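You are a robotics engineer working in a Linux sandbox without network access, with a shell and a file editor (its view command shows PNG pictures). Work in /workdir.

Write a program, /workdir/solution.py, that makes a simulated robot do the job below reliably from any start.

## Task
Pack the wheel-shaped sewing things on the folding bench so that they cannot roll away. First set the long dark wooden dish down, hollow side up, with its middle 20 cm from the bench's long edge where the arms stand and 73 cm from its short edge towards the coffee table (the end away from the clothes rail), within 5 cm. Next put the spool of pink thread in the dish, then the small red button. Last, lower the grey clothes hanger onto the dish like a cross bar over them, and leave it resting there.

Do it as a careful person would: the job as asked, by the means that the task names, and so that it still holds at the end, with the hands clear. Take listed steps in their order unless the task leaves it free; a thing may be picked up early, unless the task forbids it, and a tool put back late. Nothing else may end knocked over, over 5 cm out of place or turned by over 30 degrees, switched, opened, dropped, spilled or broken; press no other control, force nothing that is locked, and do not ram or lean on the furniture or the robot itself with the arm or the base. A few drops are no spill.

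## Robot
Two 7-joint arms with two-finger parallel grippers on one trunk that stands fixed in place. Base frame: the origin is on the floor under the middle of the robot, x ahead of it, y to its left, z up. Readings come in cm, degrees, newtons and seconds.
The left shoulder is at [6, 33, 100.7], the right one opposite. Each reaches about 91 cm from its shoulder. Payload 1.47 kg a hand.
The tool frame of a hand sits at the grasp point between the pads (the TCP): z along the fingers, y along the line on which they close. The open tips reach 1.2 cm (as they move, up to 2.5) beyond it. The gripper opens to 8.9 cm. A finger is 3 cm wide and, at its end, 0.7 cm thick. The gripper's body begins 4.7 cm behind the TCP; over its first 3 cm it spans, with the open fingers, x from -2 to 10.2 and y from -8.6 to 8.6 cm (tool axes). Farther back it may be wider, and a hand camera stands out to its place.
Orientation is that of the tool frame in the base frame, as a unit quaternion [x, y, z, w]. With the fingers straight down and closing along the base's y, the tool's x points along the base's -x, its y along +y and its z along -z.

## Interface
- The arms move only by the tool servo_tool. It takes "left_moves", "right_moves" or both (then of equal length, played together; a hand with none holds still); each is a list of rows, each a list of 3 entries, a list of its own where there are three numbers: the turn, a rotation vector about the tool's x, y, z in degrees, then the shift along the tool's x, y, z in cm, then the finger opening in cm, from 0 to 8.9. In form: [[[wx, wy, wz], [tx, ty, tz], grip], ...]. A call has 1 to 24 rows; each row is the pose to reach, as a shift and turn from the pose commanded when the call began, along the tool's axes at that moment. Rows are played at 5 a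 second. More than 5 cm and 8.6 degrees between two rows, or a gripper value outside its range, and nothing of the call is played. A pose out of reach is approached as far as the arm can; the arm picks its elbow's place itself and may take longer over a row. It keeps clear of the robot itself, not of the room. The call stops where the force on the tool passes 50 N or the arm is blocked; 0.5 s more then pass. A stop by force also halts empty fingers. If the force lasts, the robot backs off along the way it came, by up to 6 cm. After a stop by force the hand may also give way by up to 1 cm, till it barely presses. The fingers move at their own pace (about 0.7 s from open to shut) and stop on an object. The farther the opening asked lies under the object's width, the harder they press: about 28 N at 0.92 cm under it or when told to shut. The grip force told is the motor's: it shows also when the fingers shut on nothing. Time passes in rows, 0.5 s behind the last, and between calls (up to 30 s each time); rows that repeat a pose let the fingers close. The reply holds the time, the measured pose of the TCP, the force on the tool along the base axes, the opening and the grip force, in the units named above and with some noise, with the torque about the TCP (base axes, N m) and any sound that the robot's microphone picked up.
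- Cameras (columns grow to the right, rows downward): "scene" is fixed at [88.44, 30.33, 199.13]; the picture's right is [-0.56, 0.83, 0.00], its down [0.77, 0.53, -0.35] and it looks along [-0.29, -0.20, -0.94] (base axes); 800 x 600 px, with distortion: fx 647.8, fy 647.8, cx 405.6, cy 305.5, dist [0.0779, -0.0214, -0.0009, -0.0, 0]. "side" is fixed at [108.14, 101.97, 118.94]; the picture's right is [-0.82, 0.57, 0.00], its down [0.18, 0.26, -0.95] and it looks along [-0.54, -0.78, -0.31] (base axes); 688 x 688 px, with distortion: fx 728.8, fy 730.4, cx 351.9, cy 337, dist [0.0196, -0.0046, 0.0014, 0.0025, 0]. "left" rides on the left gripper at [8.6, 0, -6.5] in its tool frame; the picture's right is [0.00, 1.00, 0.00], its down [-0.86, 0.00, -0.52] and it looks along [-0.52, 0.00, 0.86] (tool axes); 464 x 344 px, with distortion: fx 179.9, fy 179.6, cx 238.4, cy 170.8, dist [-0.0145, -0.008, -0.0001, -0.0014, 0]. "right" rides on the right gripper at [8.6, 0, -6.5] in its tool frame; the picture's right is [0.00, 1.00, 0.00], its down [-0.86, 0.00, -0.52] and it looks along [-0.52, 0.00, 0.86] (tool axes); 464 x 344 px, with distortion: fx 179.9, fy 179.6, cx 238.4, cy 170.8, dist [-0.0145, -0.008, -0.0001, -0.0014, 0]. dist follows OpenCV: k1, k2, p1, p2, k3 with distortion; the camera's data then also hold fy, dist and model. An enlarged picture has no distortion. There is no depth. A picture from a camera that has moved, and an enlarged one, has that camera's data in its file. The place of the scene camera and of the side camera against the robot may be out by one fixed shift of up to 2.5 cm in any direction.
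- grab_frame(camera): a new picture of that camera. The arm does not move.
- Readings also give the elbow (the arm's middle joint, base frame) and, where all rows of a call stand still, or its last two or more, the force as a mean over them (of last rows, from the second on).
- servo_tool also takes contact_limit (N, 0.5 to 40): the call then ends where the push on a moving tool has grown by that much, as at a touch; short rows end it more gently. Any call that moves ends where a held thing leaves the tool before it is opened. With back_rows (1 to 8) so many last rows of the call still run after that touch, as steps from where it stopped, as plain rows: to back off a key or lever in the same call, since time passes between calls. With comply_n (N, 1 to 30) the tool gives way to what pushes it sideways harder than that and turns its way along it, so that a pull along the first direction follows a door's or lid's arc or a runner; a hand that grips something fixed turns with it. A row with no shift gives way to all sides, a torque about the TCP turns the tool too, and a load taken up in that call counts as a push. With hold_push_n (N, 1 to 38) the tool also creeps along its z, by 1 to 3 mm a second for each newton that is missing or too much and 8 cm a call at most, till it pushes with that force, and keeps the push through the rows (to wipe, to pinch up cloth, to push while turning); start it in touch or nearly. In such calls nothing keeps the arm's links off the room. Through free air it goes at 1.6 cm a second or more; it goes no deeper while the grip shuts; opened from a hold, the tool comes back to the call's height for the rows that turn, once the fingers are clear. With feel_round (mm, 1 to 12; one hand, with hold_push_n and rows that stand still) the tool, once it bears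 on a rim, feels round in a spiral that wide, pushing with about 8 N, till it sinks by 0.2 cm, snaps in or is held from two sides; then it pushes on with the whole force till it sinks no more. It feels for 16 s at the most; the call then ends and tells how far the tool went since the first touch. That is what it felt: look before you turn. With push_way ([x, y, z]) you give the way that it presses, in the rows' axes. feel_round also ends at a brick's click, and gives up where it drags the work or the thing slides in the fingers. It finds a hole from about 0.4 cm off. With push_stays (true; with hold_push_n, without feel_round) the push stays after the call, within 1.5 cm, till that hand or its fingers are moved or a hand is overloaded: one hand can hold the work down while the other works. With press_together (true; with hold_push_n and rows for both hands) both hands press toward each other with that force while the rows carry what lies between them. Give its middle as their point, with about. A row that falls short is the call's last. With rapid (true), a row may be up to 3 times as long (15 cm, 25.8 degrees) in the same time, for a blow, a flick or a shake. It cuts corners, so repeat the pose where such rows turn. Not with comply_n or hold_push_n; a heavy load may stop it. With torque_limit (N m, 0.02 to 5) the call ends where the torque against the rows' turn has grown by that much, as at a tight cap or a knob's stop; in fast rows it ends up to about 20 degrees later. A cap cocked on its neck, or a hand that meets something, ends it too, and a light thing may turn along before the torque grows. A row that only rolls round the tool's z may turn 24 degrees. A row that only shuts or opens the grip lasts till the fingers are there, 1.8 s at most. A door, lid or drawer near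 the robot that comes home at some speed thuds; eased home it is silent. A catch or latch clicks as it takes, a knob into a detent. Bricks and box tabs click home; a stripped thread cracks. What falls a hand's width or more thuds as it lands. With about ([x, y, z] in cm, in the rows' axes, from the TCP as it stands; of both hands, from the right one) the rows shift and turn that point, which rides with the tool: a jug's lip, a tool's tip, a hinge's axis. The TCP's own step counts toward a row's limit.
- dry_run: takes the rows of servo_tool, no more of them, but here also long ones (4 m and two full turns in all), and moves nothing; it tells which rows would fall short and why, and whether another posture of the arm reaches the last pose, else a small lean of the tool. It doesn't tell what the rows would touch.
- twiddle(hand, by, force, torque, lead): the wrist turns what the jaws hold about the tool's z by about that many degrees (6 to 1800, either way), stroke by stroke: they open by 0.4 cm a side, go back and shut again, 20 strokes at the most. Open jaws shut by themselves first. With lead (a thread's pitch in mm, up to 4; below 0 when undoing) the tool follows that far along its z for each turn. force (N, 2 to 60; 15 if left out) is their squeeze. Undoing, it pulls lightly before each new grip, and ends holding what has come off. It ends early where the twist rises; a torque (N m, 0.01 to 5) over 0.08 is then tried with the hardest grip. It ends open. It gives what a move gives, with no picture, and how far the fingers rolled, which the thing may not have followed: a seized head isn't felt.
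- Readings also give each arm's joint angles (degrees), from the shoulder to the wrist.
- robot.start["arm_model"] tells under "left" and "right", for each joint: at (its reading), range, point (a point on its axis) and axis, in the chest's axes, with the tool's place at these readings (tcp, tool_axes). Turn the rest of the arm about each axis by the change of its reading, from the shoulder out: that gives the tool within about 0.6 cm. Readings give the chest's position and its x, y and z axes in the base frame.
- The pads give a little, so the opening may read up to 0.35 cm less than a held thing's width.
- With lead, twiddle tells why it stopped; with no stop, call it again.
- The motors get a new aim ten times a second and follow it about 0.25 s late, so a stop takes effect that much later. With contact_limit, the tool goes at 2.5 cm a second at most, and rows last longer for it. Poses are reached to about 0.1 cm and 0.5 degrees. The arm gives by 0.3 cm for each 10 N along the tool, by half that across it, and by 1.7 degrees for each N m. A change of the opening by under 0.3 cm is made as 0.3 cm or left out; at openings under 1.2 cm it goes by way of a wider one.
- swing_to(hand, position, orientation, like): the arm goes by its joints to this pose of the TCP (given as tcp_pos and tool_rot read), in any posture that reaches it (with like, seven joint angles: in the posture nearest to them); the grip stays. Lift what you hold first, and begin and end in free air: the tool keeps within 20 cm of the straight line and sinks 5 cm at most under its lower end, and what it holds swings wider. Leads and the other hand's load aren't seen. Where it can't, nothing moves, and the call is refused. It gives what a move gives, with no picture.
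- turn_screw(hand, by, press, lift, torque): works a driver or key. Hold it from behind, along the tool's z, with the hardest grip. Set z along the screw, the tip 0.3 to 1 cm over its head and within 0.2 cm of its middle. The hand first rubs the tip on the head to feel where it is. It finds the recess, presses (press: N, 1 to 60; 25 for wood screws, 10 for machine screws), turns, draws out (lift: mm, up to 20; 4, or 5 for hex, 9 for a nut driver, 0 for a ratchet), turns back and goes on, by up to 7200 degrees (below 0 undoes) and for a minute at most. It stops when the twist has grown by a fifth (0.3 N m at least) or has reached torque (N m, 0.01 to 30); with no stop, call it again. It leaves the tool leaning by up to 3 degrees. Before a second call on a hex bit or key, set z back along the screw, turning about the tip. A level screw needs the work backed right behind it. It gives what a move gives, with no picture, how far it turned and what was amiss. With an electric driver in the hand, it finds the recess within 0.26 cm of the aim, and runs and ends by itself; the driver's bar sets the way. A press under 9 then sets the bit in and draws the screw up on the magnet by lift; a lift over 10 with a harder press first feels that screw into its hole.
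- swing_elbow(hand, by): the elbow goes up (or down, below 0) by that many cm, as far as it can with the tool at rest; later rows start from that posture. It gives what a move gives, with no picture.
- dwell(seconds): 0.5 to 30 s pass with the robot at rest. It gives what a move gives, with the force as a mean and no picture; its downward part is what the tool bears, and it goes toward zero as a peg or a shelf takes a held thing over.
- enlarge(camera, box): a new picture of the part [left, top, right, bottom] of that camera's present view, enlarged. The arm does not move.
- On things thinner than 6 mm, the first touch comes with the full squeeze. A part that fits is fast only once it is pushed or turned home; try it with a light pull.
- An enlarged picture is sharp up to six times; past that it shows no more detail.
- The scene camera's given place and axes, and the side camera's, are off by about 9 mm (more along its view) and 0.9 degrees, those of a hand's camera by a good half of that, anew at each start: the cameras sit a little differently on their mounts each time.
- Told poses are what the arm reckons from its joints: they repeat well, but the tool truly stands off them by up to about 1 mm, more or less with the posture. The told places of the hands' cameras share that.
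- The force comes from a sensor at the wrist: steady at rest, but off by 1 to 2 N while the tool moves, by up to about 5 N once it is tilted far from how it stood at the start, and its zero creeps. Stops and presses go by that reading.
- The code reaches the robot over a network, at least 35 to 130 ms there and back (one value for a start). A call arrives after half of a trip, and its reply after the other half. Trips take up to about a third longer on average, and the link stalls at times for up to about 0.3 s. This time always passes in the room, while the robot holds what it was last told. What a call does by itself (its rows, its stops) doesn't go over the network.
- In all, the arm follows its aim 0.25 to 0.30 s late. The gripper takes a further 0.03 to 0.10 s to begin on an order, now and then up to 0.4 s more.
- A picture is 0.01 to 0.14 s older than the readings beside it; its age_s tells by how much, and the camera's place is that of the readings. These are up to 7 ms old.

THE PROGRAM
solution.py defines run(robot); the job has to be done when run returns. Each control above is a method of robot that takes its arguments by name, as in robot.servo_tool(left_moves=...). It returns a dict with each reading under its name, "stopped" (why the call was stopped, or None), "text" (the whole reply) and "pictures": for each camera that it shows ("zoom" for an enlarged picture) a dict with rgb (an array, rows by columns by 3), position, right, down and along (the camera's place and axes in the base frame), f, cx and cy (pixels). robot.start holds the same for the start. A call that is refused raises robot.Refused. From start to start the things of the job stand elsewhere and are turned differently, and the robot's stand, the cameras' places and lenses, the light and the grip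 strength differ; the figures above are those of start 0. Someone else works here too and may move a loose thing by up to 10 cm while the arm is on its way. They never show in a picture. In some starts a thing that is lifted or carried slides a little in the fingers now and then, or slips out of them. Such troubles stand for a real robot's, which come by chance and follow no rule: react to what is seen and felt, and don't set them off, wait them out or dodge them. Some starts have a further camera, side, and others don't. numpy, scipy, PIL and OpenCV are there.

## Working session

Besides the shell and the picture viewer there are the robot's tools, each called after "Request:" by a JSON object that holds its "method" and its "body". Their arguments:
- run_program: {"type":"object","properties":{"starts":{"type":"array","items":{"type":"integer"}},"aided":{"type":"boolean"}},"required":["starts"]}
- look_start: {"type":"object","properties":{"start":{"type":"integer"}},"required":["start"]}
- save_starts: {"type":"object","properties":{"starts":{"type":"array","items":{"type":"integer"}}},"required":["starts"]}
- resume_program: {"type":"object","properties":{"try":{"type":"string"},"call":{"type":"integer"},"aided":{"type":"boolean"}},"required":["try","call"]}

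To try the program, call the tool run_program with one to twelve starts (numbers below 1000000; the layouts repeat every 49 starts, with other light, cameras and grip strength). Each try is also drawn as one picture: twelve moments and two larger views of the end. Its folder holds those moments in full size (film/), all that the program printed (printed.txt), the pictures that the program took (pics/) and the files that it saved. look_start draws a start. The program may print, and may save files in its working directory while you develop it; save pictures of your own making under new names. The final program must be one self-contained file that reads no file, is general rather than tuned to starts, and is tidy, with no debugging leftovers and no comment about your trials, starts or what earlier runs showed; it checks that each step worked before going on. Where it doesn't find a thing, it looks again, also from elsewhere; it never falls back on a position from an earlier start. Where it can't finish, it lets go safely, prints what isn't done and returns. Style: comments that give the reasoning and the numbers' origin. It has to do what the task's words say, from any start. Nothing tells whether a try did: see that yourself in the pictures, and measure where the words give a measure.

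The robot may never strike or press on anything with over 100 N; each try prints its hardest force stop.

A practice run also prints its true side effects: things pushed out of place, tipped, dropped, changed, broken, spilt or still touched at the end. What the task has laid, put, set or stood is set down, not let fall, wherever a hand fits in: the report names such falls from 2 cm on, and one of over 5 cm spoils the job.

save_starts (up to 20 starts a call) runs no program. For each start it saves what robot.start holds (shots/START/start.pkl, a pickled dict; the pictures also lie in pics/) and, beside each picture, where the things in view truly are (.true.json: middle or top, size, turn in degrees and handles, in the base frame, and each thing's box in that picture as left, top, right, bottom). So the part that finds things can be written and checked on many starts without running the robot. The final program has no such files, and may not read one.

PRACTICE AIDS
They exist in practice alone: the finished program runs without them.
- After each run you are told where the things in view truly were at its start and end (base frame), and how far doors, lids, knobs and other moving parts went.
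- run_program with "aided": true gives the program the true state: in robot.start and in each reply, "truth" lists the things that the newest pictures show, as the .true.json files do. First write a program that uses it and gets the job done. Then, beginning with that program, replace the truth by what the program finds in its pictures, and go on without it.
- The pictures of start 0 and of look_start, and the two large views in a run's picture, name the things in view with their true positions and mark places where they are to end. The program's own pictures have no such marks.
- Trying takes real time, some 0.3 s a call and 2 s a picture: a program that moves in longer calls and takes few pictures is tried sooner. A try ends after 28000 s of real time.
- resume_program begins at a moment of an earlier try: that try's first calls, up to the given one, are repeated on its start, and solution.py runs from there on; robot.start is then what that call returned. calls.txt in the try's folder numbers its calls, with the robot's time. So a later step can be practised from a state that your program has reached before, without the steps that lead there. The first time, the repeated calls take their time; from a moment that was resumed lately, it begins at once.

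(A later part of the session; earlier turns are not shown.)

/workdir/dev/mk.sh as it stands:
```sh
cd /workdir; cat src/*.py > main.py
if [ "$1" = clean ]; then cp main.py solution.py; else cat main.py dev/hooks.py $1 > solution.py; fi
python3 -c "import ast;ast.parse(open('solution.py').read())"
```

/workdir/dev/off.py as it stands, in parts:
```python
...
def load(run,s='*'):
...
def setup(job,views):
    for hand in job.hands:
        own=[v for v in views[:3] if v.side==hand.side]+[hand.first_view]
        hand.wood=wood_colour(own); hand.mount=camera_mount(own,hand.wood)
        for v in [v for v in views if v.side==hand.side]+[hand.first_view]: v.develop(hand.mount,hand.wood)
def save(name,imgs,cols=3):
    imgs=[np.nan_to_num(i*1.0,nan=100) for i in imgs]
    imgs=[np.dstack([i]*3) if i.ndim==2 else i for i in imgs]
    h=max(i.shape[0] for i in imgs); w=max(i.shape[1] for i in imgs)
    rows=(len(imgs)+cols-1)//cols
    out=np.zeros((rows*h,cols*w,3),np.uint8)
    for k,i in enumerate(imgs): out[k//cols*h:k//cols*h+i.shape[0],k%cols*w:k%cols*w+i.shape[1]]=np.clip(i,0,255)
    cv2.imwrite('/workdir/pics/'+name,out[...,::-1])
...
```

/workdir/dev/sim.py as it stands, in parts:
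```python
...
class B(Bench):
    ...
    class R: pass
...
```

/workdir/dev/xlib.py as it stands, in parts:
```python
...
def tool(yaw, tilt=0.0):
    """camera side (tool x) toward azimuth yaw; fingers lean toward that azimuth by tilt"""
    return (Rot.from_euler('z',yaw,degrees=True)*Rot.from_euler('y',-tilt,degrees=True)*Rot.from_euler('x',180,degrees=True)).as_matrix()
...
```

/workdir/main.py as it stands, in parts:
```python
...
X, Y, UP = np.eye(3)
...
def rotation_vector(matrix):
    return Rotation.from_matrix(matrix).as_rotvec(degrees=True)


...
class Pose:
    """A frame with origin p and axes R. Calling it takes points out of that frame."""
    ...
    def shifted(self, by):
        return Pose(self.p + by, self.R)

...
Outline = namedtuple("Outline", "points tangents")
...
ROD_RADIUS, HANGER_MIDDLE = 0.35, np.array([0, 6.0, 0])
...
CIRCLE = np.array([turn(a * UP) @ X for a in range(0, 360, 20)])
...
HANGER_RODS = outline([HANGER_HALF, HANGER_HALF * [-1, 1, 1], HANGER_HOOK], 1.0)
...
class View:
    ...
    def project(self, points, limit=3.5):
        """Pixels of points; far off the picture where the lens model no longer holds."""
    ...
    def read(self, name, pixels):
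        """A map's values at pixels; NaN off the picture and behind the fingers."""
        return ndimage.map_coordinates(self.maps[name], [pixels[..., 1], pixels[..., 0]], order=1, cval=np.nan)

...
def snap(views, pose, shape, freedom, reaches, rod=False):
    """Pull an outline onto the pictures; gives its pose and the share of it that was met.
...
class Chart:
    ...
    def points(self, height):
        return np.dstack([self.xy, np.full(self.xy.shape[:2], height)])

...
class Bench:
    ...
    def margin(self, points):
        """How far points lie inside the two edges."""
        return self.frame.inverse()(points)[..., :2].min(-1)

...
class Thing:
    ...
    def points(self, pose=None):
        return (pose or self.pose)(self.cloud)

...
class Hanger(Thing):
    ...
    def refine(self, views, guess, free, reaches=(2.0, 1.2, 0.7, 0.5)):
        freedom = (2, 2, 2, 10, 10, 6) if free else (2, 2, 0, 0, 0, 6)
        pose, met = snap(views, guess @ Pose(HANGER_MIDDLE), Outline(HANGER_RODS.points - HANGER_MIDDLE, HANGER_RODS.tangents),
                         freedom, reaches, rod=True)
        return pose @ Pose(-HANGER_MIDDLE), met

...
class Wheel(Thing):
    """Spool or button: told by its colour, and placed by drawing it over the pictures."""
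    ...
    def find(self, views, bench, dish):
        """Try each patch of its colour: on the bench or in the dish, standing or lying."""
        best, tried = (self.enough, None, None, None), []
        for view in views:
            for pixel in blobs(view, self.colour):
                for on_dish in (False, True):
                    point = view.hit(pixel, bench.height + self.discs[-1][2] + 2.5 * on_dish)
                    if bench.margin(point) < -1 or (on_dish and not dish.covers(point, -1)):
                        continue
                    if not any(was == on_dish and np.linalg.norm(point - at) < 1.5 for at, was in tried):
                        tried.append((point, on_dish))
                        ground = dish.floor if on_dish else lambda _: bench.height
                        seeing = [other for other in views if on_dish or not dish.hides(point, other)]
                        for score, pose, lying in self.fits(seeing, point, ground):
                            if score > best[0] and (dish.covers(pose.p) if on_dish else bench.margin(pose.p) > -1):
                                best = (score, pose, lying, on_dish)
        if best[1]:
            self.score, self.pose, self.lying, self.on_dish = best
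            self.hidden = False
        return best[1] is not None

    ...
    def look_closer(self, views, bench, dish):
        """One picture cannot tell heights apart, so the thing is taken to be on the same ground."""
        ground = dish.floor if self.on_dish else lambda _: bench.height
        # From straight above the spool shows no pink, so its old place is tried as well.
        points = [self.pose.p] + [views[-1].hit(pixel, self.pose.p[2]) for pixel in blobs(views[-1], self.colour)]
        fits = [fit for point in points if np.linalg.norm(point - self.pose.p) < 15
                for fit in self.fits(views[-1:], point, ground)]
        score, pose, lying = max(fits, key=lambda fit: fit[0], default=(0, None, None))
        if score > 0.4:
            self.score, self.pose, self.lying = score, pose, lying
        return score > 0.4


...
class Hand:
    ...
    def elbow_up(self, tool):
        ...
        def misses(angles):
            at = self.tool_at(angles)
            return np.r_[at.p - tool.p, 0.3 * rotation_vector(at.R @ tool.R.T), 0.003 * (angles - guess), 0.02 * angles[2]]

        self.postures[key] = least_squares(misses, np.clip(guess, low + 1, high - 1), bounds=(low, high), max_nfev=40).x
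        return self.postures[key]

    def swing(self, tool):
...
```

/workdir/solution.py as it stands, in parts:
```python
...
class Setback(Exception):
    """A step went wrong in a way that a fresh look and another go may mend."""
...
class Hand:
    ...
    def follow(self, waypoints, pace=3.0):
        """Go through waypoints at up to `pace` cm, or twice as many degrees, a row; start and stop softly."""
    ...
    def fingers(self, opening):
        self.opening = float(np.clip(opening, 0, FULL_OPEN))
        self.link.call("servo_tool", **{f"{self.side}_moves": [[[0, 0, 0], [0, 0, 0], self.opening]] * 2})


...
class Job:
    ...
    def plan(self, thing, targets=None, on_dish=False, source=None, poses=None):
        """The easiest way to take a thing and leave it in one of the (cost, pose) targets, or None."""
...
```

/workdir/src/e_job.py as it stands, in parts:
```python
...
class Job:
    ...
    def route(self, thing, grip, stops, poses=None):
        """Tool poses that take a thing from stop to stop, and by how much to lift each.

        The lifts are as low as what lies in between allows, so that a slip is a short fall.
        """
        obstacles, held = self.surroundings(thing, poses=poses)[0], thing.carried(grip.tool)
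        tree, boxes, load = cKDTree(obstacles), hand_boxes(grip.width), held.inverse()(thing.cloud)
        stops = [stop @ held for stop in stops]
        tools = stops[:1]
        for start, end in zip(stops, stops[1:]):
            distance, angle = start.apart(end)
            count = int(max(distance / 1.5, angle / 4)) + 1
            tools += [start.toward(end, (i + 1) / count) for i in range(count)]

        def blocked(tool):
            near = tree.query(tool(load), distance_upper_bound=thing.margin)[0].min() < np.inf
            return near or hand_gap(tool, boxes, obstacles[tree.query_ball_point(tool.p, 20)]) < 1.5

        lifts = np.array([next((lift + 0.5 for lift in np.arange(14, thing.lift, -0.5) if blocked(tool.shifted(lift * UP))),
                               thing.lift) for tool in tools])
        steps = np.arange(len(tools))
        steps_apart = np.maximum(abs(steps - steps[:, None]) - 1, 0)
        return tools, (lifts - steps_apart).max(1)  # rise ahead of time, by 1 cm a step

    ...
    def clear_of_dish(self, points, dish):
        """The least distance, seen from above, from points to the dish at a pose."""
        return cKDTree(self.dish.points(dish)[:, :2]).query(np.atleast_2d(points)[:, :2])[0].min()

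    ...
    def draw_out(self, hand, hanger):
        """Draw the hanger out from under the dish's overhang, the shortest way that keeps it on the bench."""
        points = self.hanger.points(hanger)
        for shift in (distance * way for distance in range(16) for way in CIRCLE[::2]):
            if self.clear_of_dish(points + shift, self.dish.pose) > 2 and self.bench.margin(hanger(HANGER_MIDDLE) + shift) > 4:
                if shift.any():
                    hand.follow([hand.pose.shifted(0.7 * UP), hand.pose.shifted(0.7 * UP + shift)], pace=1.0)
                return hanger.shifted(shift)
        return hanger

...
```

View /workdir/runs/021_start72/film.png

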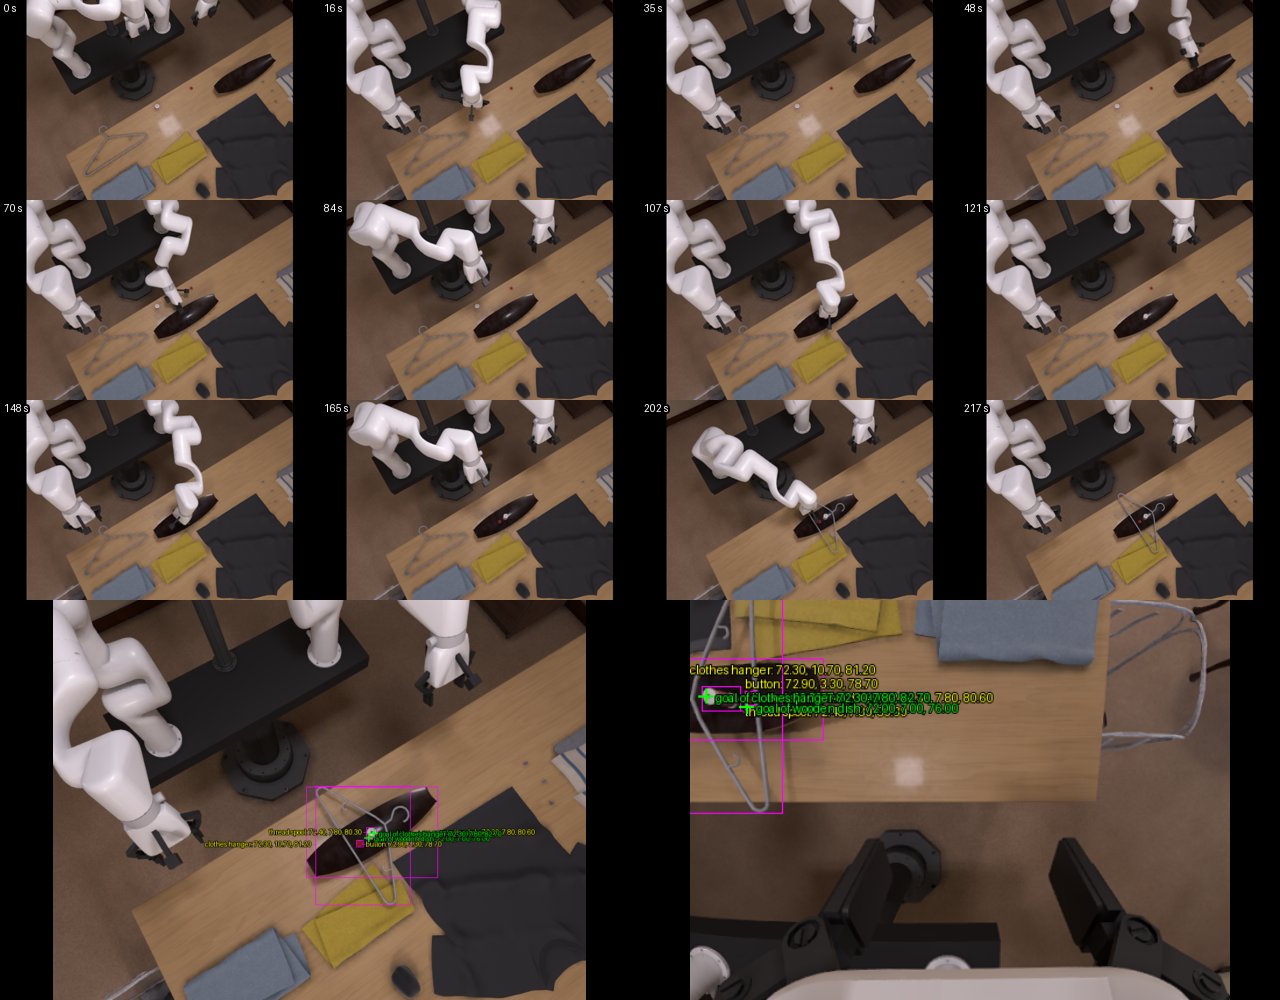

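```bash
cd /workdir && python3 - <<'E'
def sub(p,a,b):
    s=open(p).read(); assert s.count(a)==1,(p,a,s.count(a)); open(p,'w').write(s.replace(a,b))
c,d,e='src/c_things.py','src/d_hand.py','src/e_job.py'
sub(c,'''        pose, met = snap(views, guess @ Pose(HANGER_MIDDLE), Outline(HANGER_RODS.points - HANGER_MIDDLE, HANGER_RODS.tangents),
                         freedom, reaches, rod=True)
''','''        rods = HANGER_RODS._replace(points=HANGER_RODS.points - HANGER_MIDDLE)
        pose, met = snap(views, guess @ Pose(HANGER_MIDDLE), rods, freedom, reaches, rod=True)
''')
sub(c,'''            self.score, self.pose, self.lying, self.on_dish = best
''','''            _, self.pose, self.lying, self.on_dish = best
''')
sub(c,"self.score, self.pose, self.lying = score, pose, lying","self.pose, self.lying = pose, lying")
sub(d,'''            return np.r_[at.p - tool.p, 0.3 * rotation_vector(at.R @ tool.R.T), 0.003 * (angles - guess), 0.02 * angles[2]]

        self.postures[key] = least_squares(misses, np.clip(guess, low + 1, high - 1), bounds=(low, high), max_nfev=40).x
        return self.postures[key]
''','''            twist = rotation_vector(at.R @ tool.R.T)
            return np.r_[at.p - tool.p, 0.3 * twist, 0.003 * (angles - guess), 0.02 * angles[2]]

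        angles = least_squares(misses, np.clip(guess, low + 1, high - 1), bounds=(low, high), max_nfev=40).x
        return self.postures.setdefault(key, angles)
''')
sub(e,'''        lifts = np.array([next((lift + 0.5 for lift in np.arange(14, thing.lift, -0.5) if blocked(tool.shifted(lift * UP))),
                               thing.lift) for tool in tools])
        steps = np.arange(len(tools))
''','''        def least_lift(tool):
            from_above = np.arange(14, thing.lift, -0.5)  # the dish's high ends and the hanger's margin
            return next((lift + 0.5 for lift in from_above if blocked(tool.shifted(lift * UP))), thing.lift)

        lifts, steps = np.array([least_lift(tool) for tool in tools]), np.arange(len(tools))
''')
sub(e,'''        points = self.hanger.points(hanger)
        for shift in (distance * way for distance in range(16) for way in CIRCLE[::2]):
            if self.clear_of_dish(points + shift, self.dish.pose) > 2 and self.bench.margin(hanger(HANGER_MIDDLE) + shift) > 4:
''','''        points, middle = self.hanger.points(hanger), hanger(HANGER_MIDDLE)
        for shift in (distance * way for distance in range(16) for way in CIRCLE[::2]):
            if self.clear_of_dish(points + shift, self.dish.pose) > 2 and self.bench.margin(middle + shift) > 4:
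''')
E
cat >> dev/hooks.py <<'E'
_of=Wheel.fits
def _fits(s,*a):
    for r in _of(s,*a):
        s.score=max(getattr(s,'score',0),r[0]); yield r
Wheel.fits=_fits
def _reset(name):
    old=getattr(Wheel,name)
    def new(s,*a): s.score=0; return old(s,*a)
    setattr(Wheel,name,new)
_reset('find'); _reset('look_closer')
E
sh dev/mk.sh; awk 'length>120{print FILENAME":"FNR": "length}' src/*.py
python3 - <<'E'
import ast,re,collections
src=open('/workdir/main.py').read(); t=ast.parse(src)
defs=[n.name for n in ast.walk(t) if isinstance(n,(ast.FunctionDef,ast.ClassDef))]
stores={n.id for n in ast.walk(t) if isinstance(n,ast.Name) and isinstance(n.ctx,ast.Store)}|{n.attr for n in ast.walk(t) if isinstance(n,ast.Attribute) and isinstance(n.ctx,ast.Store)}
loads={n.id for n in ast.walk(t) if isinstance(n,ast.Name) and isinstance(n.ctx,ast.Load)}|{n.attr for n in ast.walk(t) if isinstance(n,ast.Attribute) and isinstance(n.ctx,ast.Load)}
print('unused',[x for x in set(defs)|stores if x not in loads and not x.startswith('__')])
for f in ast.walk(t):
    if isinstance(f,ast.FunctionDef):
        l={n.id for n in ast.walk(f) if isinstance(n,ast.Name) and isinstance(n.ctx,ast.Load)}
        u=[a.arg for a in f.args.args if a.arg not in l and a.arg!='self']
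        u+=[n.id for n in ast.walk(f) if isinstance(n,ast.Name) and isinstance(n.ctx,ast.Store) and n.id not in l and n.id!='_']
        if u: print(f.name,u)
E
python3 dev/sim.py 0 7 20
```

```text
unused ['_', 'run']
way_back ['tool']
find ['dish']
look_closer ['bench', 'dish']
0 X65 sl:1,t0/0,l1 bl:3,t0/0,l1 Dl:12,t60/60,l4 Sl:9,t5/5,l6 Bl:42,t0/10,l7 Hr:20,t0/0,l13
7 X70 sr:11,t20/20,l1 Dl:13,t60/60,l4 Sl:15,t25/25,l6 Br:37,t0/30,l8 Hr:29,t0/0,l13,SL0.8
20 X65 sr:6,t10/10,l1 Dl:14,t60/60,l4 Sl:11,t20/20,l6 Br:36,t0/20,l8 Hr:20,t0/0,l13
```

Request:
{"method": "run_program", "body": {"starts": [83,84,110,111,112,113,114,115,116,117,118,119], "aided": true}}

```text
start 83: the program ran to its end; ended at 296 s after 155 calls; force stops 0; side effects: none; picture: runs/022_start83/film.png
truly, at the start (base frame, cm): wooden dish middle [69.8, 28.5, 80.6], turned 73.0 degrees; front of the bench top [65.0, -5.0, 76.0], turned -90.0 degrees; thread spool middle [55.1, -0.4, 78.1], turned 159.0 degrees; button middle [64.1, -1.5, 76.2], turned 95.0 degrees; clothes hanger middle [59.2, -45.0, 76.4], turned -90.0 degrees
truly, at the end (base frame, cm): wooden dish middle [72.6, 2.7, 80.6], turned 91.0 degrees; front of the bench top [65.0, -5.0, 76.0], turned -90.0 degrees; thread spool middle [72.5, 2.8, 80.3], turned -172.0 degrees; button middle [71.8, 0.5, 78.4], turned 125.0 degrees; clothes hanger middle [72.6, 5.1, 81.2], turned -178.0 degrees
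s b D S B [the thing has left the fingers] H => Done

start 84: the program ran to its end; ended at 266 s after 135 calls; force stops 0; side effects: none; picture: runs/022_start84/film.png
truly, at the start (base frame, cm): wooden dish middle [68.1, 28.3, 80.6], turned -88.0 degrees; front of the bench top [60.0, -5.0, 76.0], turned -90.0 degrees; thread spool middle [54.9, -12.9, 78.1], turned -60.0 degrees; button middle [59.1, -6.6, 76.2], turned 15.0 degrees; clothes hanger middle [54.2, -45.0, 76.4], turned -90.0 degrees
truly, at the end (base frame, cm): wooden dish middle [67.3, 2.6, 80.6], turned -92.0 degrees; front of the bench top [60.0, -5.0, 76.0], turned -90.0 degrees; thread spool middle [67.3, 2.7, 80.3], turned -76.0 degrees; button middle [67.0, 0.4, 78.5], turned 114.0 degrees; clothes hanger middle [67.6, 5.6, 81.2], turned 178.0 degrees
b D S B H => Done

start 110: the program ran to its end; ended at 299 s after 155 calls; force stops 0; side effects: none; picture: runs/022_start110/film.png
truly, at the start (base frame, cm): wooden dish middle [61.3, 44.7, 80.6], turned -94.0 degrees; front of the bench top [65.0, 0.0, 76.0], turned -90.0 degrees; thread spool middle [70.4, -2.9, 78.1], turned -90.0 degrees; button middle [72.4, 6.9, 76.2], turned -84.0 degrees; clothes hanger middle [59.2, -40.0, 76.4], turned -90.0 degrees
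truly, at the end (base frame, cm): wooden dish middle [72.1, 7.3, 80.6], turned -91.0 degrees; front of the bench top [65.0, 0.0, 76.0], turned -90.0 degrees; thread spool middle [72.1, 7.2, 80.3], turned -106.0 degrees; button middle [71.1, 4.8, 78.5], turned -145.0 degrees; clothes hanger middle [72.2, 10.2, 81.2], turned 178.0 degrees
s b D S B H => Done

start 111: the program ran to its end; ended at 298 s after 155 calls; force stops 0; side effects: none; picture: runs/022_start111/film.png
truly, at the start (base frame, cm): wooden dish middle [75.0, 37.8, 80.6], turned -90.0 degrees; front of the bench top [70.0, 0.0, 76.0], turned -90.0 degrees; thread spool middle [60.8, -3.6, 78.1], turned 145.0 degrees; button middle [74.3, 0.1, 76.2], turned 66.0 degrees; clothes hanger middle [64.2, -40.0, 76.4], turned -90.0 degrees
truly, at the end (base frame, cm): wooden dish middle [76.8, 7.2, 80.6], turned -86.0 degrees; front of the bench top [70.0, 0.0, 76.0], turned -90.0 degrees; thread spool middle [76.8, 7.1, 80.3], turned 147.0 degrees; button middle [77.4, 3.2, 78.6], turned 114.0 degrees; clothes hanger middle [76.7, 10.1, 81.2], turned -177.0 degrees
b D [the thing has left the fingers] D S B H => Done

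start 112: the program ran to its end; ended at 323 s after 172 calls; force stops 0; side effects: none; picture: runs/022_start112/film.png
truly, at the start (base frame, cm): wooden dish middle [70.2, 28.8, 80.6], turned -81.0 degrees; front of the bench top [65.0, 0.0, 76.0], turned -90.0 degrees; thread spool middle [66.4, -5.5, 78.1], turned -40.0 degrees; button middle [57.4, 4.6, 76.2], turned -97.0 degrees; clothes hanger middle [59.2, -40.0, 76.4], turned -90.0 degrees
truly, at the end (base frame, cm): wooden dish middle [72.0, 6.6, 80.6], turned -89.0 degrees; front of the bench top [65.0, 0.0, 76.0], turned -90.0 degrees; thread spool middle [71.9, 6.4, 80.3], turned -54.0 degrees; button middle [71.9, 3.7, 78.5], turned -166.0 degrees; clothes hanger middle [71.9, 9.3, 81.2], turned -179.0 degrees
s b [the fingers did not close on the button] b D S B H => Done

start 113: the program ran to its end; ended at 251 s after 133 calls; force stops 0; side effects: none; picture: runs/022_start113/film.png
truly, at the start (base frame, cm): wooden dish middle [61.6, 37.8, 80.6], turned -80.0 degrees; front of the bench top [60.0, 0.0, 76.0], turned -90.0 degrees; thread spool middle [61.4, -9.4, 78.1], turned 76.0 degrees; button middle [51.6, -5.1, 76.2], turned 12.0 degrees; clothes hanger middle [54.2, -40.0, 76.4], turned -90.0 degrees
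truly, at the end (base frame, cm): wooden dish middle [67.2, 6.8, 80.6], turned -89.0 degrees; front of the bench top [60.0, 0.0, 76.0], turned -90.0 degrees; thread spool middle [67.3, 6.9, 80.3], turned 77.0 degrees; button middle [67.4, 4.5, 78.5], turned -8.0 degrees; clothes hanger middle [67.3, 9.5, 81.2], turned -179.0 degrees
s D S B H => Done

start 114: the program ran to its end; ended at 350 s after 181 calls; force stops 0; side effects: none; picture: runs/022_start114/film.png
truly, at the start (base frame, cm): wooden dish middle [69.1, 37.0, 80.6], turned -89.0 degrees; front of the bench top [60.0, 0.0, 76.0], turned -90.0 degrees; thread spool middle [62.6, 10.7, 78.1], turned -140.0 degrees; button middle [53.0, 26.3, 76.2], turned -90.0 degrees; clothes hanger middle [54.2, -40.0, 76.4], turned -90.0 degrees
truly, at the end (base frame, cm): wooden dish middle [67.6, 7.8, 80.6], turned -91.0 degrees; front of the bench top [60.0, 0.0, 76.0], turned -90.0 degrees; thread spool middle [67.9, 7.8, 80.3], turned -147.0 degrees; button middle [68.6, 4.3, 78.6], turned -107.0 degrees; clothes hanger middle [67.6, 10.4, 81.2], turned 179.0 degrees
s [the spool has been moved] d s D S B H => Done

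start 115: the program ran to its end; ended at 266 s after 134 calls; force stops 0; side effects: none; picture: runs/022_start115/film.png
truly, at the start (base frame, cm): wooden dish middle [63.8, 50.4, 80.6], turned -78.0 degrees; front of the bench top [65.0, -5.0, 76.0], turned -90.0 degrees; thread spool middle [63.5, 5.3, 78.1], turned -42.0 degrees; button middle [58.0, 20.2, 76.2], turned -90.0 degrees; clothes hanger middle [59.2, -45.0, 76.4], turned -90.0 degrees
truly, at the end (base frame, cm): wooden dish middle [71.8, 1.9, 80.6], turned -88.0 degrees; front of the bench top [65.0, -5.0, 76.0], turned -90.0 degrees; thread spool middle [71.5, 1.9, 80.2], turned -55.0 degrees; button middle [72.8, 0.1, 78.4], turned -111.0 degrees; clothes hanger middle [71.8, 4.5, 81.2], turned -178.0 degrees
s D S B H => Done

start 116: the program ran to its end; ended at 338 s after 173 calls; force stops 0; side effects: none; picture: runs/022_start116/film.png
truly, at the start (base frame, cm): wooden dish middle [60.3, 31.2, 80.6], turned 119.0 degrees; front of the bench top [60.0, 0.0, 76.0], turned -90.0 degrees; thread spool middle [51.0, 3.4, 78.1], turned 91.0 degrees; button middle [52.5, 6.6, 76.2], turned 86.0 degrees; clothes hanger middle [54.2, -40.0, 76.4], turned -90.0 degrees
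truly, at the end (base frame, cm): wooden dish middle [67.6, 6.8, 80.6], turned 91.0 degrees; front of the bench top [60.0, 0.0, 76.0], turned -90.0 degrees; thread spool middle [67.6, 7.0, 80.3], turned 79.0 degrees; button middle [67.6, 4.5, 78.5], turned -9.0 degrees; clothes hanger middle [67.6, 9.7, 81.2], turned -179.0 degrees
s b D S B [the thing has left the fingers] B H => Done

start 117: the program ran to its end; ended at 296 s after 152 calls; force stops 0; side effects: none; picture: runs/022_start117/film.png
truly, at the start (base frame, cm): wooden dish middle [67.5, 40.3, 80.6], turned -94.0 degrees; front of the bench top [65.0, 5.0, 76.0], turned -90.0 degrees; thread spool middle [57.4, 2.6, 78.1], turned -118.0 degrees; button middle [74.7, 9.3, 76.2], turned -6.0 degrees; clothes hanger middle [59.2, -35.0, 76.4], turned -90.0 degrees
truly, at the end (base frame, cm): wooden dish middle [72.1, 11.1, 80.6], turned -87.0 degrees; front of the bench top [65.0, 5.0, 76.0], turned -90.0 degrees; thread spool middle [72.1, 10.8, 80.3], turned -115.0 degrees; button middle [71.3, 8.1, 78.5], turned 55.0 degrees; clothes hanger middle [72.0, 14.0, 81.2], turned -177.0 degrees
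b [the fingers did not close on the button] b D S B H => Done

start 118: the program ran to its end; ended at 253 s after 133 calls; force stops 0; side effects: none; picture: runs/022_start118/film.png
truly, at the start (base frame, cm): wooden dish middle [69.4, 25.7, 80.6], turned -86.0 degrees; front of the bench top [65.0, 0.0, 76.0], turned -90.0 degrees; thread spool middle [74.4, -10.3, 78.1], turned 137.0 degrees; button middle [60.9, -1.8, 76.2], turned 115.0 degrees; clothes hanger middle [59.2, -40.0, 76.4], turned -90.0 degrees
truly, at the end (base frame, cm): wooden dish middle [72.5, 8.1, 80.6], turned -92.0 degrees; front of the bench top [65.0, 0.0, 76.0], turned -90.0 degrees; thread spool middle [72.4, 8.1, 80.3], turned 121.0 degrees; button middle [72.6, 5.7, 78.5], turned 170.0 degrees; clothes hanger middle [72.7, 10.7, 81.2], turned 178.0 degrees
s D S B H => Done

start 119: the program ran to its end; ended at 303 s after 154 calls; force stops 0; side effects: none; picture: runs/022_start119/film.png
truly, at the start (base frame, cm): wooden dish middle [70.0, 14.1, 80.6], turned -90.0 degrees; front of the bench top [65.0, 0.0, 76.0], turned -90.0 degrees; thread spool middle [65.4, -10.6, 78.1], turned -54.0 degrees; button middle [59.6, 6.9, 76.2], turned -140.0 degrees; clothes hanger middle [59.2, -40.0, 76.4], turned -90.0 degrees
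truly, at the end (base frame, cm): wooden dish middle [72.2, 7.2, 80.6], turned -88.0 degrees; front of the bench top [65.0, 0.0, 76.0], turned -90.0 degrees; thread spool middle [72.2, 7.1, 80.3], turned -72.0 degrees; button middle [72.6, 4.4, 78.5], turned -63.0 degrees; clothes hanger middle [72.0, 10.4, 81.3], turned -178.0 degrees
s b D S B H => Done
```

```bash
cd /workdir && cat > dev/slip_h.py <<'E'

# ---- dev only: let the hanger go once, somewhere on its way
_olr=Job.lowest_route; _DID=[]
def _lr(s,thing,start,plan):
    route=_olr(s,thing,start,plan)
    if thing is s.hanger and not _DID:
        rng=np.random.default_rng(int(s.link.robot.start['pictures']['left']['rgb'].sum()))
        f=rng.uniform(0.25,1.0); _DID.append(f); k=max(1,int(f*len(route))); h=plan.hand
        h.follow(route[:1],pace=1.0); h.follow(route[1:k+1],pace=2.0)
        o=h.opening; h.fingers(1.6); h.fingers(1.6); h.fingers(o)
        _BRIEF.append(f'<drop {f:.2f}>')
        raise Setback('test slip')
    return route
Job.lowest_route=_lr
E
sh dev/mk.sh dev/slip_h.py && tail -3 solution.py
```

```text
        raise Setback('test slip')
    return route
Job.lowest_route=_lr
```

Request:
{"method": "run_program", "body": {"starts": [120,121,122,123,124,125,126,127,128,129,130,133], "aided": true}}

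```text
start 120: the program ran to its end; ended at 796 s after 404 calls; force stops 0; side effects: none; picture: runs/023_start120/film.png
truly, at the start (base frame, cm): wooden dish middle [62.9, 29.4, 80.6], turned -86.0 degrees; front of the bench top [65.0, 0.0, 76.0], turned -90.0 degrees; thread spool middle [67.9, -2.0, 78.1], turned -85.0 degrees; button middle [57.7, 3.9, 76.2], turned 73.0 degrees; clothes hanger middle [59.2, -40.0, 76.4], turned -90.0 degrees
truly, at the end (base frame, cm): wooden dish middle [66.6, 15.3, 80.6], turned -127.0 degrees; front of the bench top [65.0, 0.0, 76.0], turned -90.0 degrees; thread spool middle [66.8, 15.2, 80.2], turned -113.0 degrees; button middle [64.7, 14.2, 78.4], turned 53.0 degrees; clothes hanger middle [58.7, -38.8, 76.4], turned -89.0 degrees
s b D S B H <drop 0.51> [test slip] H [the fingers met something over the hanger] H [the hanger has been moved] H [the dish is no longer where it was] h [the fingers met something over the hanger] h [the fingers met something over the hanger] h b [the button is no longer where it was] b [the button is no longer where it was] b [the left hand did not get there (fell short)] b [the left hand did not get there (fell short)] b [the button is no longer where it was] b [the button is no longer where it was] b [the left hand did not get there (fell short)] b [the fingers did not close on the button] b => Stopped, for there is no way to move the button. Not in place

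start 121: the program ran to its end; ended at 732 s after 385 calls; force stops 0; side effects: none; picture: runs/023_start121/film.png
truly, at the start (base frame, cm): wooden dish middle [69.8, 54.3, 80.6], turned 88.0 degrees; front of the bench top [65.0, 0.0, 76.0], turned -90.0 degrees; thread spool middle [57.0, -3.5, 78.1], turned -146.0 degrees; button middle [58.0, 23.0, 76.2], turned -90.0 degrees; clothes hanger middle [59.2, -40.0, 76.4], turned -90.0 degrees
truly, at the end (base frame, cm): wooden dish middle [70.1, 5.9, 80.6], turned 38.0 degrees; front of the bench top [65.0, 0.0, 76.0], turned -90.0 degrees; thread spool middle [68.6, 4.8, 79.4], turned 133.0 degrees; button middle [67.9, 5.4, 78.4], turned 64.0 degrees; clothes hanger middle [71.4, 7.1, 81.1], turned 127.0 degrees
D S B [the thing has left the fingers] H <drop 0.42> [test slip] H [the thing has left the fingers] H [the dish is no longer where it was] [the hanger met something on the way down] H [the fingers did not close on the hanger] H [the fingers did not close on the hanger] H [the fingers did not close on the hanger] H [the fingers did not close on the hanger] H [the fingers did not close on the hanger] H [the fingers did not close on the hanger] H [the fingers did not close on the hanger] H [the right hand did not get there (fell short)] H [the fingers did not close on the hanger] H [the fingers did not close on the hanger] H [the fingers did not close on the hanger] H => Done

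start 122: the program ran to its end; ended at 598 s after 300 calls; force stops 0; side effects: none; picture: runs/023_start122/film.png
truly, at the start (base frame, cm): wooden dish middle [68.9, 20.4, 80.6], turned 114.0 degrees; front of the bench top [70.0, -5.0, 76.0], turned -90.0 degrees; thread spool middle [59.7, -11.3, 78.1], turned 174.0 degrees; button middle [76.6, -9.9, 76.2], turned -166.0 degrees; clothes hanger middle [64.2, -45.0, 76.4], turned -90.0 degrees
truly, at the end (base frame, cm): wooden dish middle [74.6, 8.5, 80.6], turned 67.0 degrees; front of the bench top [70.0, -5.0, 76.0], turned -90.0 degrees; thread spool middle [75.4, 10.3, 79.4], turned 154.0 degrees; button middle [73.3, 7.7, 78.3], turned 142.0 degrees; clothes hanger middle [64.0, -44.7, 76.4], turned -91.0 degrees
b D S B H <drop 0.63> [test slip] H [the hanger met something on the way down] [the hanger met something on the way down] H [the hanger met something on the way down] H [the fingers did not close on the hanger] H [the thing has left the fingers] H [the hanger met something on the way down] [the hanger met something on the way down] h b [the fingers did not close on the button] b => Stopped, for there is no way to move the button. Not in place

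start 123: the program ran to its end; ended at 346 s after 180 calls; force stops 0; side effects: none; picture: runs/023_start123/film.png
truly, at the start (base frame, cm): wooden dish middle [69.1, 40.7, 80.6], turned -81.0 degrees; front of the bench top [65.0, 0.0, 76.0], turned -90.0 degrees; thread spool middle [55.0, -10.3, 78.1], turned -35.0 degrees; button middle [61.0, 2.5, 76.2], turned 122.0 degrees; clothes hanger middle [59.2, -40.0, 76.4], turned -90.0 degrees
truly, at the end (base frame, cm): wooden dish middle [69.6, 14.8, 80.6], turned -147.0 degrees; front of the bench top [65.0, 0.0, 76.0], turned -90.0 degrees; thread spool middle [69.6, 14.8, 80.3], turned -82.0 degrees; button middle [67.5, 13.4, 78.5], turned 179.0 degrees; clothes hanger middle [61.6, -3.8, 81.0], turned -123.0 degrees
D S B [the fingers did not close on the button] B [the thing has left the fingers] H <drop 0.45> [test slip] H [the fingers did not close on the hanger] H [the hanger has been moved] H [the dish is no longer where it was] h => Stopped, for there is no way to move the hanger. Not in place

start 124: the program ran to its end; ended at 312 s after 168 calls; force stops 0; side effects: none; picture: runs/023_start124/film.png
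truly, at the start (base frame, cm): wooden dish middle [60.3, 29.5, 80.6], turned -92.0 degrees; front of the bench top [65.0, 5.0, 76.0], turned -90.0 degrees; thread spool middle [66.5, -5.5, 78.1], turned -31.0 degrees; button middle [73.1, -5.9, 76.2], turned 152.0 degrees; clothes hanger middle [59.2, -35.0, 76.4], turned -90.0 degrees
truly, at the end (base frame, cm): wooden dish middle [72.4, 11.5, 80.6], turned -88.0 degrees; front of the bench top [65.0, 5.0, 76.0], turned -90.0 degrees; thread spool middle [72.4, 11.5, 80.3], turned -24.0 degrees; button middle [72.5, 7.8, 78.6], turned -88.0 degrees; clothes hanger middle [72.4, 14.8, 81.3], turned -178.0 degrees
s [the spool has been moved] b D S B H <drop 0.67> [test slip] H => Done

start 125: the program ran to its end; ended at 332 s after 171 calls; force stops 0; side effects: none; picture: runs/023_start125/film.png
truly, at the start (base frame, cm): wooden dish middle [75.8, 28.8, 80.6], turned -89.0 degrees; front of the bench top [70.0, 0.0, 76.0], turned -90.0 degrees; thread spool middle [74.6, -2.3, 78.1], turned -105.0 degrees; button middle [65.9, 2.9, 76.2], turned 170.0 degrees; clothes hanger middle [64.2, -40.0, 76.4], turned -90.0 degrees
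truly, at the end (base frame, cm): wooden dish middle [76.1, 8.1, 80.6], turned -101.0 degrees; front of the bench top [70.0, 0.0, 76.0], turned -90.0 degrees; thread spool middle [76.2, 8.0, 80.3], turned -137.0 degrees; button middle [75.9, 5.4, 78.5], turned -153.0 degrees; clothes hanger middle [77.6, 10.7, 81.3], turned 172.0 degrees
s D S B H <drop 0.54> [test slip] H [the fingers did not close on the hanger] H => Done

start 126: the program ran to its end; ended at 850 s after 454 calls; force stops 0; side effects: none; picture: runs/023_start126/film.png
truly, at the start (base frame, cm): wooden dish middle [66.8, 37.9, 80.6], turned 98.0 degrees; front of the bench top [60.0, 5.0, 76.0], turned -90.0 degrees; thread spool middle [63.2, 8.9, 78.1], turned 159.0 degrees; button middle [53.0, 30.4, 76.2], turned -90.0 degrees; clothes hanger middle [54.2, -35.0, 76.4], turned -90.0 degrees
truly, at the end (base frame, cm): wooden dish middle [64.5, 17.7, 80.6], turned 59.0 degrees; front of the bench top [60.0, 5.0, 76.0], turned -90.0 degrees; thread spool middle [65.5, 19.4, 79.4], turned 152.0 degrees; button middle [64.3, 16.3, 78.4], turned -131.0 degrees; clothes hanger middle [54.3, -34.7, 76.4], turned -89.0 degrees; washcloth middle [86.4, -4.0, 76.6], its own corners [[75.0, 5.4, 76.3], [79.8, -20.6, 76.3], [79.8, -15.9, 76.9], [84.3, 12.8, 76.3]], 57% lying open; guest towel middle [83.5, -40.8, 76.8], its own corners [[79.7, -22.8, 76.5], [75.8, -51.7, 76.3], [87.1, -58.4, 76.3], [91.3, -29.8, 77.7]], 41% lying open
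s b D S B H <drop 0.42> [test slip] H [the thing has left the fingers] H [the thing has left the fingers] H [the thing has left the fingers] H [the dish is no longer where it was] [the thing has left the fingers] H [the hanger met something on the way down] [the hanger met something on the way down] h b [the button is no longer where it was] b [the fingers did not close on the button] b [the button is no longer where it was] b [the fingers did not close on the button] b [the fingers did not close on the button] b [the button is no longer where it was] b [the button is no longer where it was] b [the fingers did not close on the button] b [the fingers did not close on the button] b [the button is no longer where it was] b [the fingers did not close on the button] b [the fingers did not close on the button] => Stopped, for there were too many setbacks. Not in place

start 127: the program ran to its end; ended at 332 s after 173 calls; force stops 0; side effects: none; picture: runs/023_start127/film.png
truly, at the start (base frame, cm): wooden dish middle [65.0, 43.6, 80.6], turned 91.0 degrees; front of the bench top [70.0, 0.0, 76.0], turned -90.0 degrees; thread spool middle [80.8, 3.5, 78.1], turned 115.0 degrees; button middle [72.5, 7.7, 76.2], turned -31.0 degrees; clothes hanger middle [64.2, -40.0, 76.4], turned -90.0 degrees
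truly, at the end (base frame, cm): wooden dish middle [77.9, 7.8, 80.6], turned 86.0 degrees; front of the bench top [70.0, 0.0, 76.0], turned -90.0 degrees; thread spool middle [77.9, 7.7, 80.3], turned 110.0 degrees; button middle [77.7, 3.0, 78.7], turned 0.0 degrees; clothes hanger middle [77.9, 3.6, 81.3], turned -166.0 degrees
s b D [the thing has left the fingers] [swing_to was refused: it found no way there; nothing moved] D S B H <drop 0.77> [test slip] => Done

start 128: the program ran to its end; ended at 289 s after 155 calls; force stops 0; side effects: none; picture: runs/023_start128/film.png
truly, at the start (base frame, cm): wooden dish middle [71.8, 30.3, 80.6], turned -96.0 degrees; front of the bench top [65.0, -5.0, 76.0], turned -90.0 degrees; thread spool middle [55.2, -6.2, 78.1], turned -86.0 degrees; button middle [65.3, -2.8, 76.2], turned -146.0 degrees; clothes hanger middle [59.2, -45.0, 76.4], turned -90.0 degrees
truly, at the end (base frame, cm): wooden dish middle [71.9, 1.6, 80.6], turned -87.0 degrees; front of the bench top [65.0, -5.0, 76.0], turned -90.0 degrees; thread spool middle [72.0, 1.3, 80.3], turned -69.0 degrees; button middle [71.3, -1.3, 78.5], turned -89.0 degrees; clothes hanger middle [71.8, 4.6, 81.3], turned -175.0 degrees
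b D S B H <drop 0.60> [test slip] H => Done

start 129: the program ran to its end; ended at 238 s after 126 calls; force stops 0; side effects: none; picture: runs/023_start129/film.png
truly, at the start (base frame, cm): wooden dish middle [62.8, 20.3, 80.6], turned -96.0 degrees; front of the bench top [65.0, 0.0, 76.0], turned -90.0 degrees; thread spool middle [60.3, -5.0, 78.1], turned 87.0 degrees; button middle [56.2, -7.0, 76.2], turned -41.0 degrees; clothes hanger middle [59.2, -40.0, 76.4], turned -90.0 degrees
truly, at the end (base frame, cm): wooden dish middle [72.3, 8.0, 80.6], turned -91.0 degrees; front of the bench top [65.0, 0.0, 76.0], turned -90.0 degrees; thread spool middle [72.4, 8.0, 80.4], turned 40.0 degrees; button middle [72.2, 5.1, 78.5], turned -14.0 degrees; clothes hanger middle [72.2, 4.3, 81.3], turned -168.0 degrees
D S B [the fingers did not close on the button] B H <drop 0.76> [test slip] => Done

start 130: the program ran to its end; ended at 373 s after 188 calls; force stops 0; side effects: none; picture: runs/023_start130/film.png
truly, at the start (base frame, cm): wooden dish middle [70.5, 43.5, 80.6], turned -72.0 degrees; front of the bench top [70.0, 0.0, 76.0], turned -90.0 degrees; thread spool middle [78.1, -1.9, 78.1], turned -6.0 degrees; button middle [65.2, 4.9, 76.2], turned 65.0 degrees; clothes hanger middle [64.2, -40.0, 76.4], turned -90.0 degrees
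truly, at the end (base frame, cm): wooden dish middle [77.2, 8.0, 80.6], turned -92.0 degrees; front of the bench top [70.0, 0.0, 76.0], turned -90.0 degrees; thread spool middle [77.3, 8.0, 80.3], turned 10.0 degrees; button middle [78.1, 5.5, 78.4], turned 64.0 degrees; clothes hanger middle [77.8, 10.6, 81.2], turned 178.0 degrees
s b D S [the spool has been moved] S B H <drop 0.68> [test slip] H => Done

start 133: the program ran to its end; ended at 935 s after 488 calls; force stops 0; side effects: none; picture: runs/023_start133/film.png
truly, at the start (base frame, cm): wooden dish middle [68.1, 28.3, 80.6], turned -88.0 degrees; front of the bench top [60.0, -5.0, 76.0], turned -90.0 degrees; thread spool middle [54.9, -12.9, 78.1], turned -60.0 degrees; button middle [59.1, -6.6, 76.2], turned 15.0 degrees; clothes hanger middle [54.2, -45.0, 76.4], turned -90.0 degrees
truly, at the end (base frame, cm): wooden dish middle [67.3, 9.1, 80.6], turned -90.0 degrees; front of the bench top [60.0, -5.0, 76.0], turned -90.0 degrees; thread spool middle [67.3, 11.7, 79.4], turned -32.0 degrees; button middle [68.2, 8.6, 78.3], turned 158.0 degrees; clothes hanger middle [55.2, -43.7, 76.4], turned -94.0 degrees; washcloth middle [86.4, -14.0, 76.6], its own corners [[75.1, -1.5, 76.3], [79.8, -30.6, 76.3], [79.8, -25.8, 76.9], [84.1, 2.6, 76.3]], 59% lying open
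b [the fingers did not close on the button] b D S B H <drop 0.57> [test slip] H [the thing has left the fingers] H [the hanger met something on the way down] [the hanger met something on the way down] H [the fingers did not close on the hanger] H [the dish is no longer where it was] [the hanger met something on the way down] h [the fingers did not close on the hanger] h [the fingers did not close on the hanger] h [the fingers did not close on the hanger] h [the fingers did not close on the hanger] h b [the fingers did not close on the button] b [the fingers did not close on the button] b [the fingers did not close on the button] b [the fingers did not close on the button] b [the fingers did not close on the button] b [the fingers did not close on the button] b [the fingers did not close on the button] b [the fingers did not close on the button] b [the fingers did not close on the button] => Stopped, for there were too many setbacks. Not in place
```

```bash
cd /workdir && cat dev/v3.py; for s in 120 121 122 123 125 126 133; do echo == $s; n=$(grep -n "test slip" runs/023_start$s/log.txt | head -1 | cut -d: -f1); tail -n +$n runs/023_start$s/log.txt | grep -E "pic right|hanger \[|PLAN" | head -5 | cut -c1-200 | grep -v "pic right" ; tail -n +$n runs/023_start$s/log.txt | grep -E "pic right" | head -2 | tr '\n' ' '; echo; done
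```

```text
# usage: v3.py run start n1 n2 ... : whole views with colour maps
import sys; sys.path.insert(0,'/workdir/dev')
from off import *
job,views=load(sys.argv[1],sys.argv[2]); setup(job,views); ns=list(map(int,sys.argv[3:]))
a=[];b=[]
for v in views:
    if v.n not in ns: continue
    im=v.rgb.copy()
    for t in v.truth or []:
        if t['name'] in ('button','thread spool'):
            c=np.array(t['centre']); cv2.circle(im,tuple(np.int32(v.project(c))),int(3.5*v.scale(c)),(0,255,0),1)
    a.append(im); b.append(np.nan_to_num(np.dstack([v.maps['red'],v.maps['white']*.5,v.maps['pink']])*255,nan=100))
save('o.png',a+b,len(a))
== 120
  hanger [61.75, -3.47, 80.13] yaw 55.3 tilt 14.5 raised True ON | err [0.25, 0.43] z 80.3 yaw -125.0 tilt 77
PLAN (0.3s) hanger right cost 21 from [61.12, -23.59, 78.2] yaw 55 tilt 15 to [55.78, -1.55, 83.38] yaw 3 tilt 0 on True
   #147 pic right    #149 pic right 
== 121
  hanger [61.57, -7.8, 81.26] yaw 61.2 tilt 18.8 raised True ON | err [0.37, -0.1] z 81.1 yaw -119.0 tilt 72
PLAN (0.3s) hanger right cost 20 from [63.93, -26.03, 78.63] yaw 61 tilt 19 to [57.4, -0.77, 83.43] yaw -1 tilt 0 on True
   #102 pic right    #104 pic right 
== 122
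  hanger [71.91, -5.98, 80.33] yaw 39.1 tilt 14.4 raised True ON | err [0.11, 0.02] z 80.3 yaw -141.0 tilt 77
PLAN (0.3s) hanger right cost 23 from [62.63, -21.52, 79.76] yaw 66 tilt 14 to [59.8, -0.59, 83.42] yaw 27 tilt 0 on True
   #127 pic right    #129 pic right 
== 123
  hanger [62.39, -4.77, 80.89] yaw 59.2 tilt 15.9 raised True ON | err [0.49, -0.17] z 80.6 yaw -121.0 tilt 75
PLAN (0.3s) hanger right cost 22 from [63.11, -24.85, 78.61] yaw 59 tilt 16 to [55.69, -0.05, 83.49] yaw -2 tilt 0 on True
   #118 pic right    #120 pic right 
== 125
  hanger [73.07, -5.35, 81.39] yaw 43.7 tilt 20.4 raised True ON | err [0.27, -0.05] z 81.2 yaw -136.0 tilt 71
PLAN (0.3s) hanger right cost 20 from [68.38, -24.79, 78.35] yaw 44 tilt 20 to [60.47, -0.08, 83.41] yaw -2 tilt 0 on True
   #126 pic right    #128 pic right 
== 126
  hanger [55.89, -3.05, 81.46] yaw 59.1 tilt 20.4 raised True ON | err [0.09, 0.05] z 81.3 yaw -121.0 tilt 72
PLAN (0.3s) hanger right cost 20 from [57.58, -21.29, 78.4] yaw 59 tilt 20 to [52.43, 4.73, 83.44] yaw -0 tilt 0 on True
   #147 pic right    #149 pic right 
== 133
  hanger [61.27, -9.14, 81.07] yaw 38.9 tilt 14.1 raised True ON | err [0.37, -0.04] z 80.9 yaw -141.0 tilt 80
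PLAN (0.2s) hanger right cost 20 from [55.05, -28.22, 78.57] yaw 39 tilt 14 to [50.38, -5.66, 83.46] yaw -1 tilt 0 on True
   #145 pic right    #147 pic right 
```

```bash
cd /workdir && cat dev/off.py | head -50; cat > dev/v4.py <<'E'
# usage: v4.py run start:n ... : crop round the dish from views
import sys; sys.path.insert(0,'/workdir/dev')
from off import *
ims=[]
for a in sys.argv[2:]:
    s,n=a.split(':'); job,views=load(sys.argv[1],s); setup(job,views)
    v=[v for v in views if v.n==int(n)][0]
    c=[t for t in v.truth if t['name']=='wooden dish'][0]['centre']; u,w=np.int32(v.project(np.array(c)+[-3,-8,0]))
    pad=np.pad(v.rgb,((200,200),(200,200),(0,0))); im=cv2.resize(pad[w+200-70:w+200+70,u+200-90:u+200+90],None,fx=2.2,fy=2.2,interpolation=cv2.INTER_CUBIC)
    cv2.putText(im,a,(4,16),0,.55,(255,255,0),1); ims.append(im)
save('o.png',ims,3)
E
python3 dev/v4.py 23 120:149 121:104 122:129 123:120 126:149 133:147
```

```text
import sys,pickle,glob
sys.path.insert(0,'/workdir')
from main import *
import main
def load(run,s='*'):
    d=glob.glob(f'/workdir/runs/{int(run):03d}_start{s}')[0]
    start,log=pickle.load(open(d+'/views.pkl','rb'))
    views=[]
    for e in log:
        pic=dict(e['pic']); pic['rgb']=cv2.imdecode(e['jpg'],1)
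        v=View(pic,Pose(e['p'],Rotation.from_quat(e['q']).as_matrix()),e['w']); v.side=e['side']; v.n=e['n']; v.truth=e['truth']; views.append(v)
    class R: pass
    r=R(); r.start=start
    job=Job(r)
    return job,views
def setup(job,views):
    for hand in job.hands:
        own=[v for v in views[:3] if v.side==hand.side]+[hand.first_view]
        hand.wood=wood_colour(own); hand.mount=camera_mount(own,hand.wood)
        for v in [v for v in views if v.side==hand.side]+[hand.first_view]: v.develop(hand.mount,hand.wood)
def save(name,imgs,cols=3):
    imgs=[np.nan_to_num(i*1.0,nan=100) for i in imgs]
    imgs=[np.dstack([i]*3) if i.ndim==2 else i for i in imgs]
    h=max(i.shape[0] for i in imgs); w=max(i.shape[1] for i in imgs)
    rows=(len(imgs)+cols-1)//cols
    out=np.zeros((rows*h,cols*w,3),np.uint8)
    for k,i in enumerate(imgs): out[k//cols*h:k//cols*h+i.shape[0],k%cols*w:k%cols*w+i.shape[1]]=np.clip(i,0,255)
    cv2.imwrite('/workdir/pics/'+name,out[...,::-1])
def draw(v,pts,col=(0,255,0),img=None,k=1):
    img=cv2.resize(v.rgb,None,fx=k,fy=k,interpolation=cv2.INTER_CUBIC) if img is None else img
    for p in v.project(pts): cv2.circle(img,(int(round((p[0]+.5)*k-.5)),int(round((p[1]+.5)*k-.5))),1,col,-1)
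    return img
def cmap(v): return np.dstack([v.maps['red']+v.maps['pink'],v.maps['white'],v.maps['pink']+v.maps['white']])*255
```

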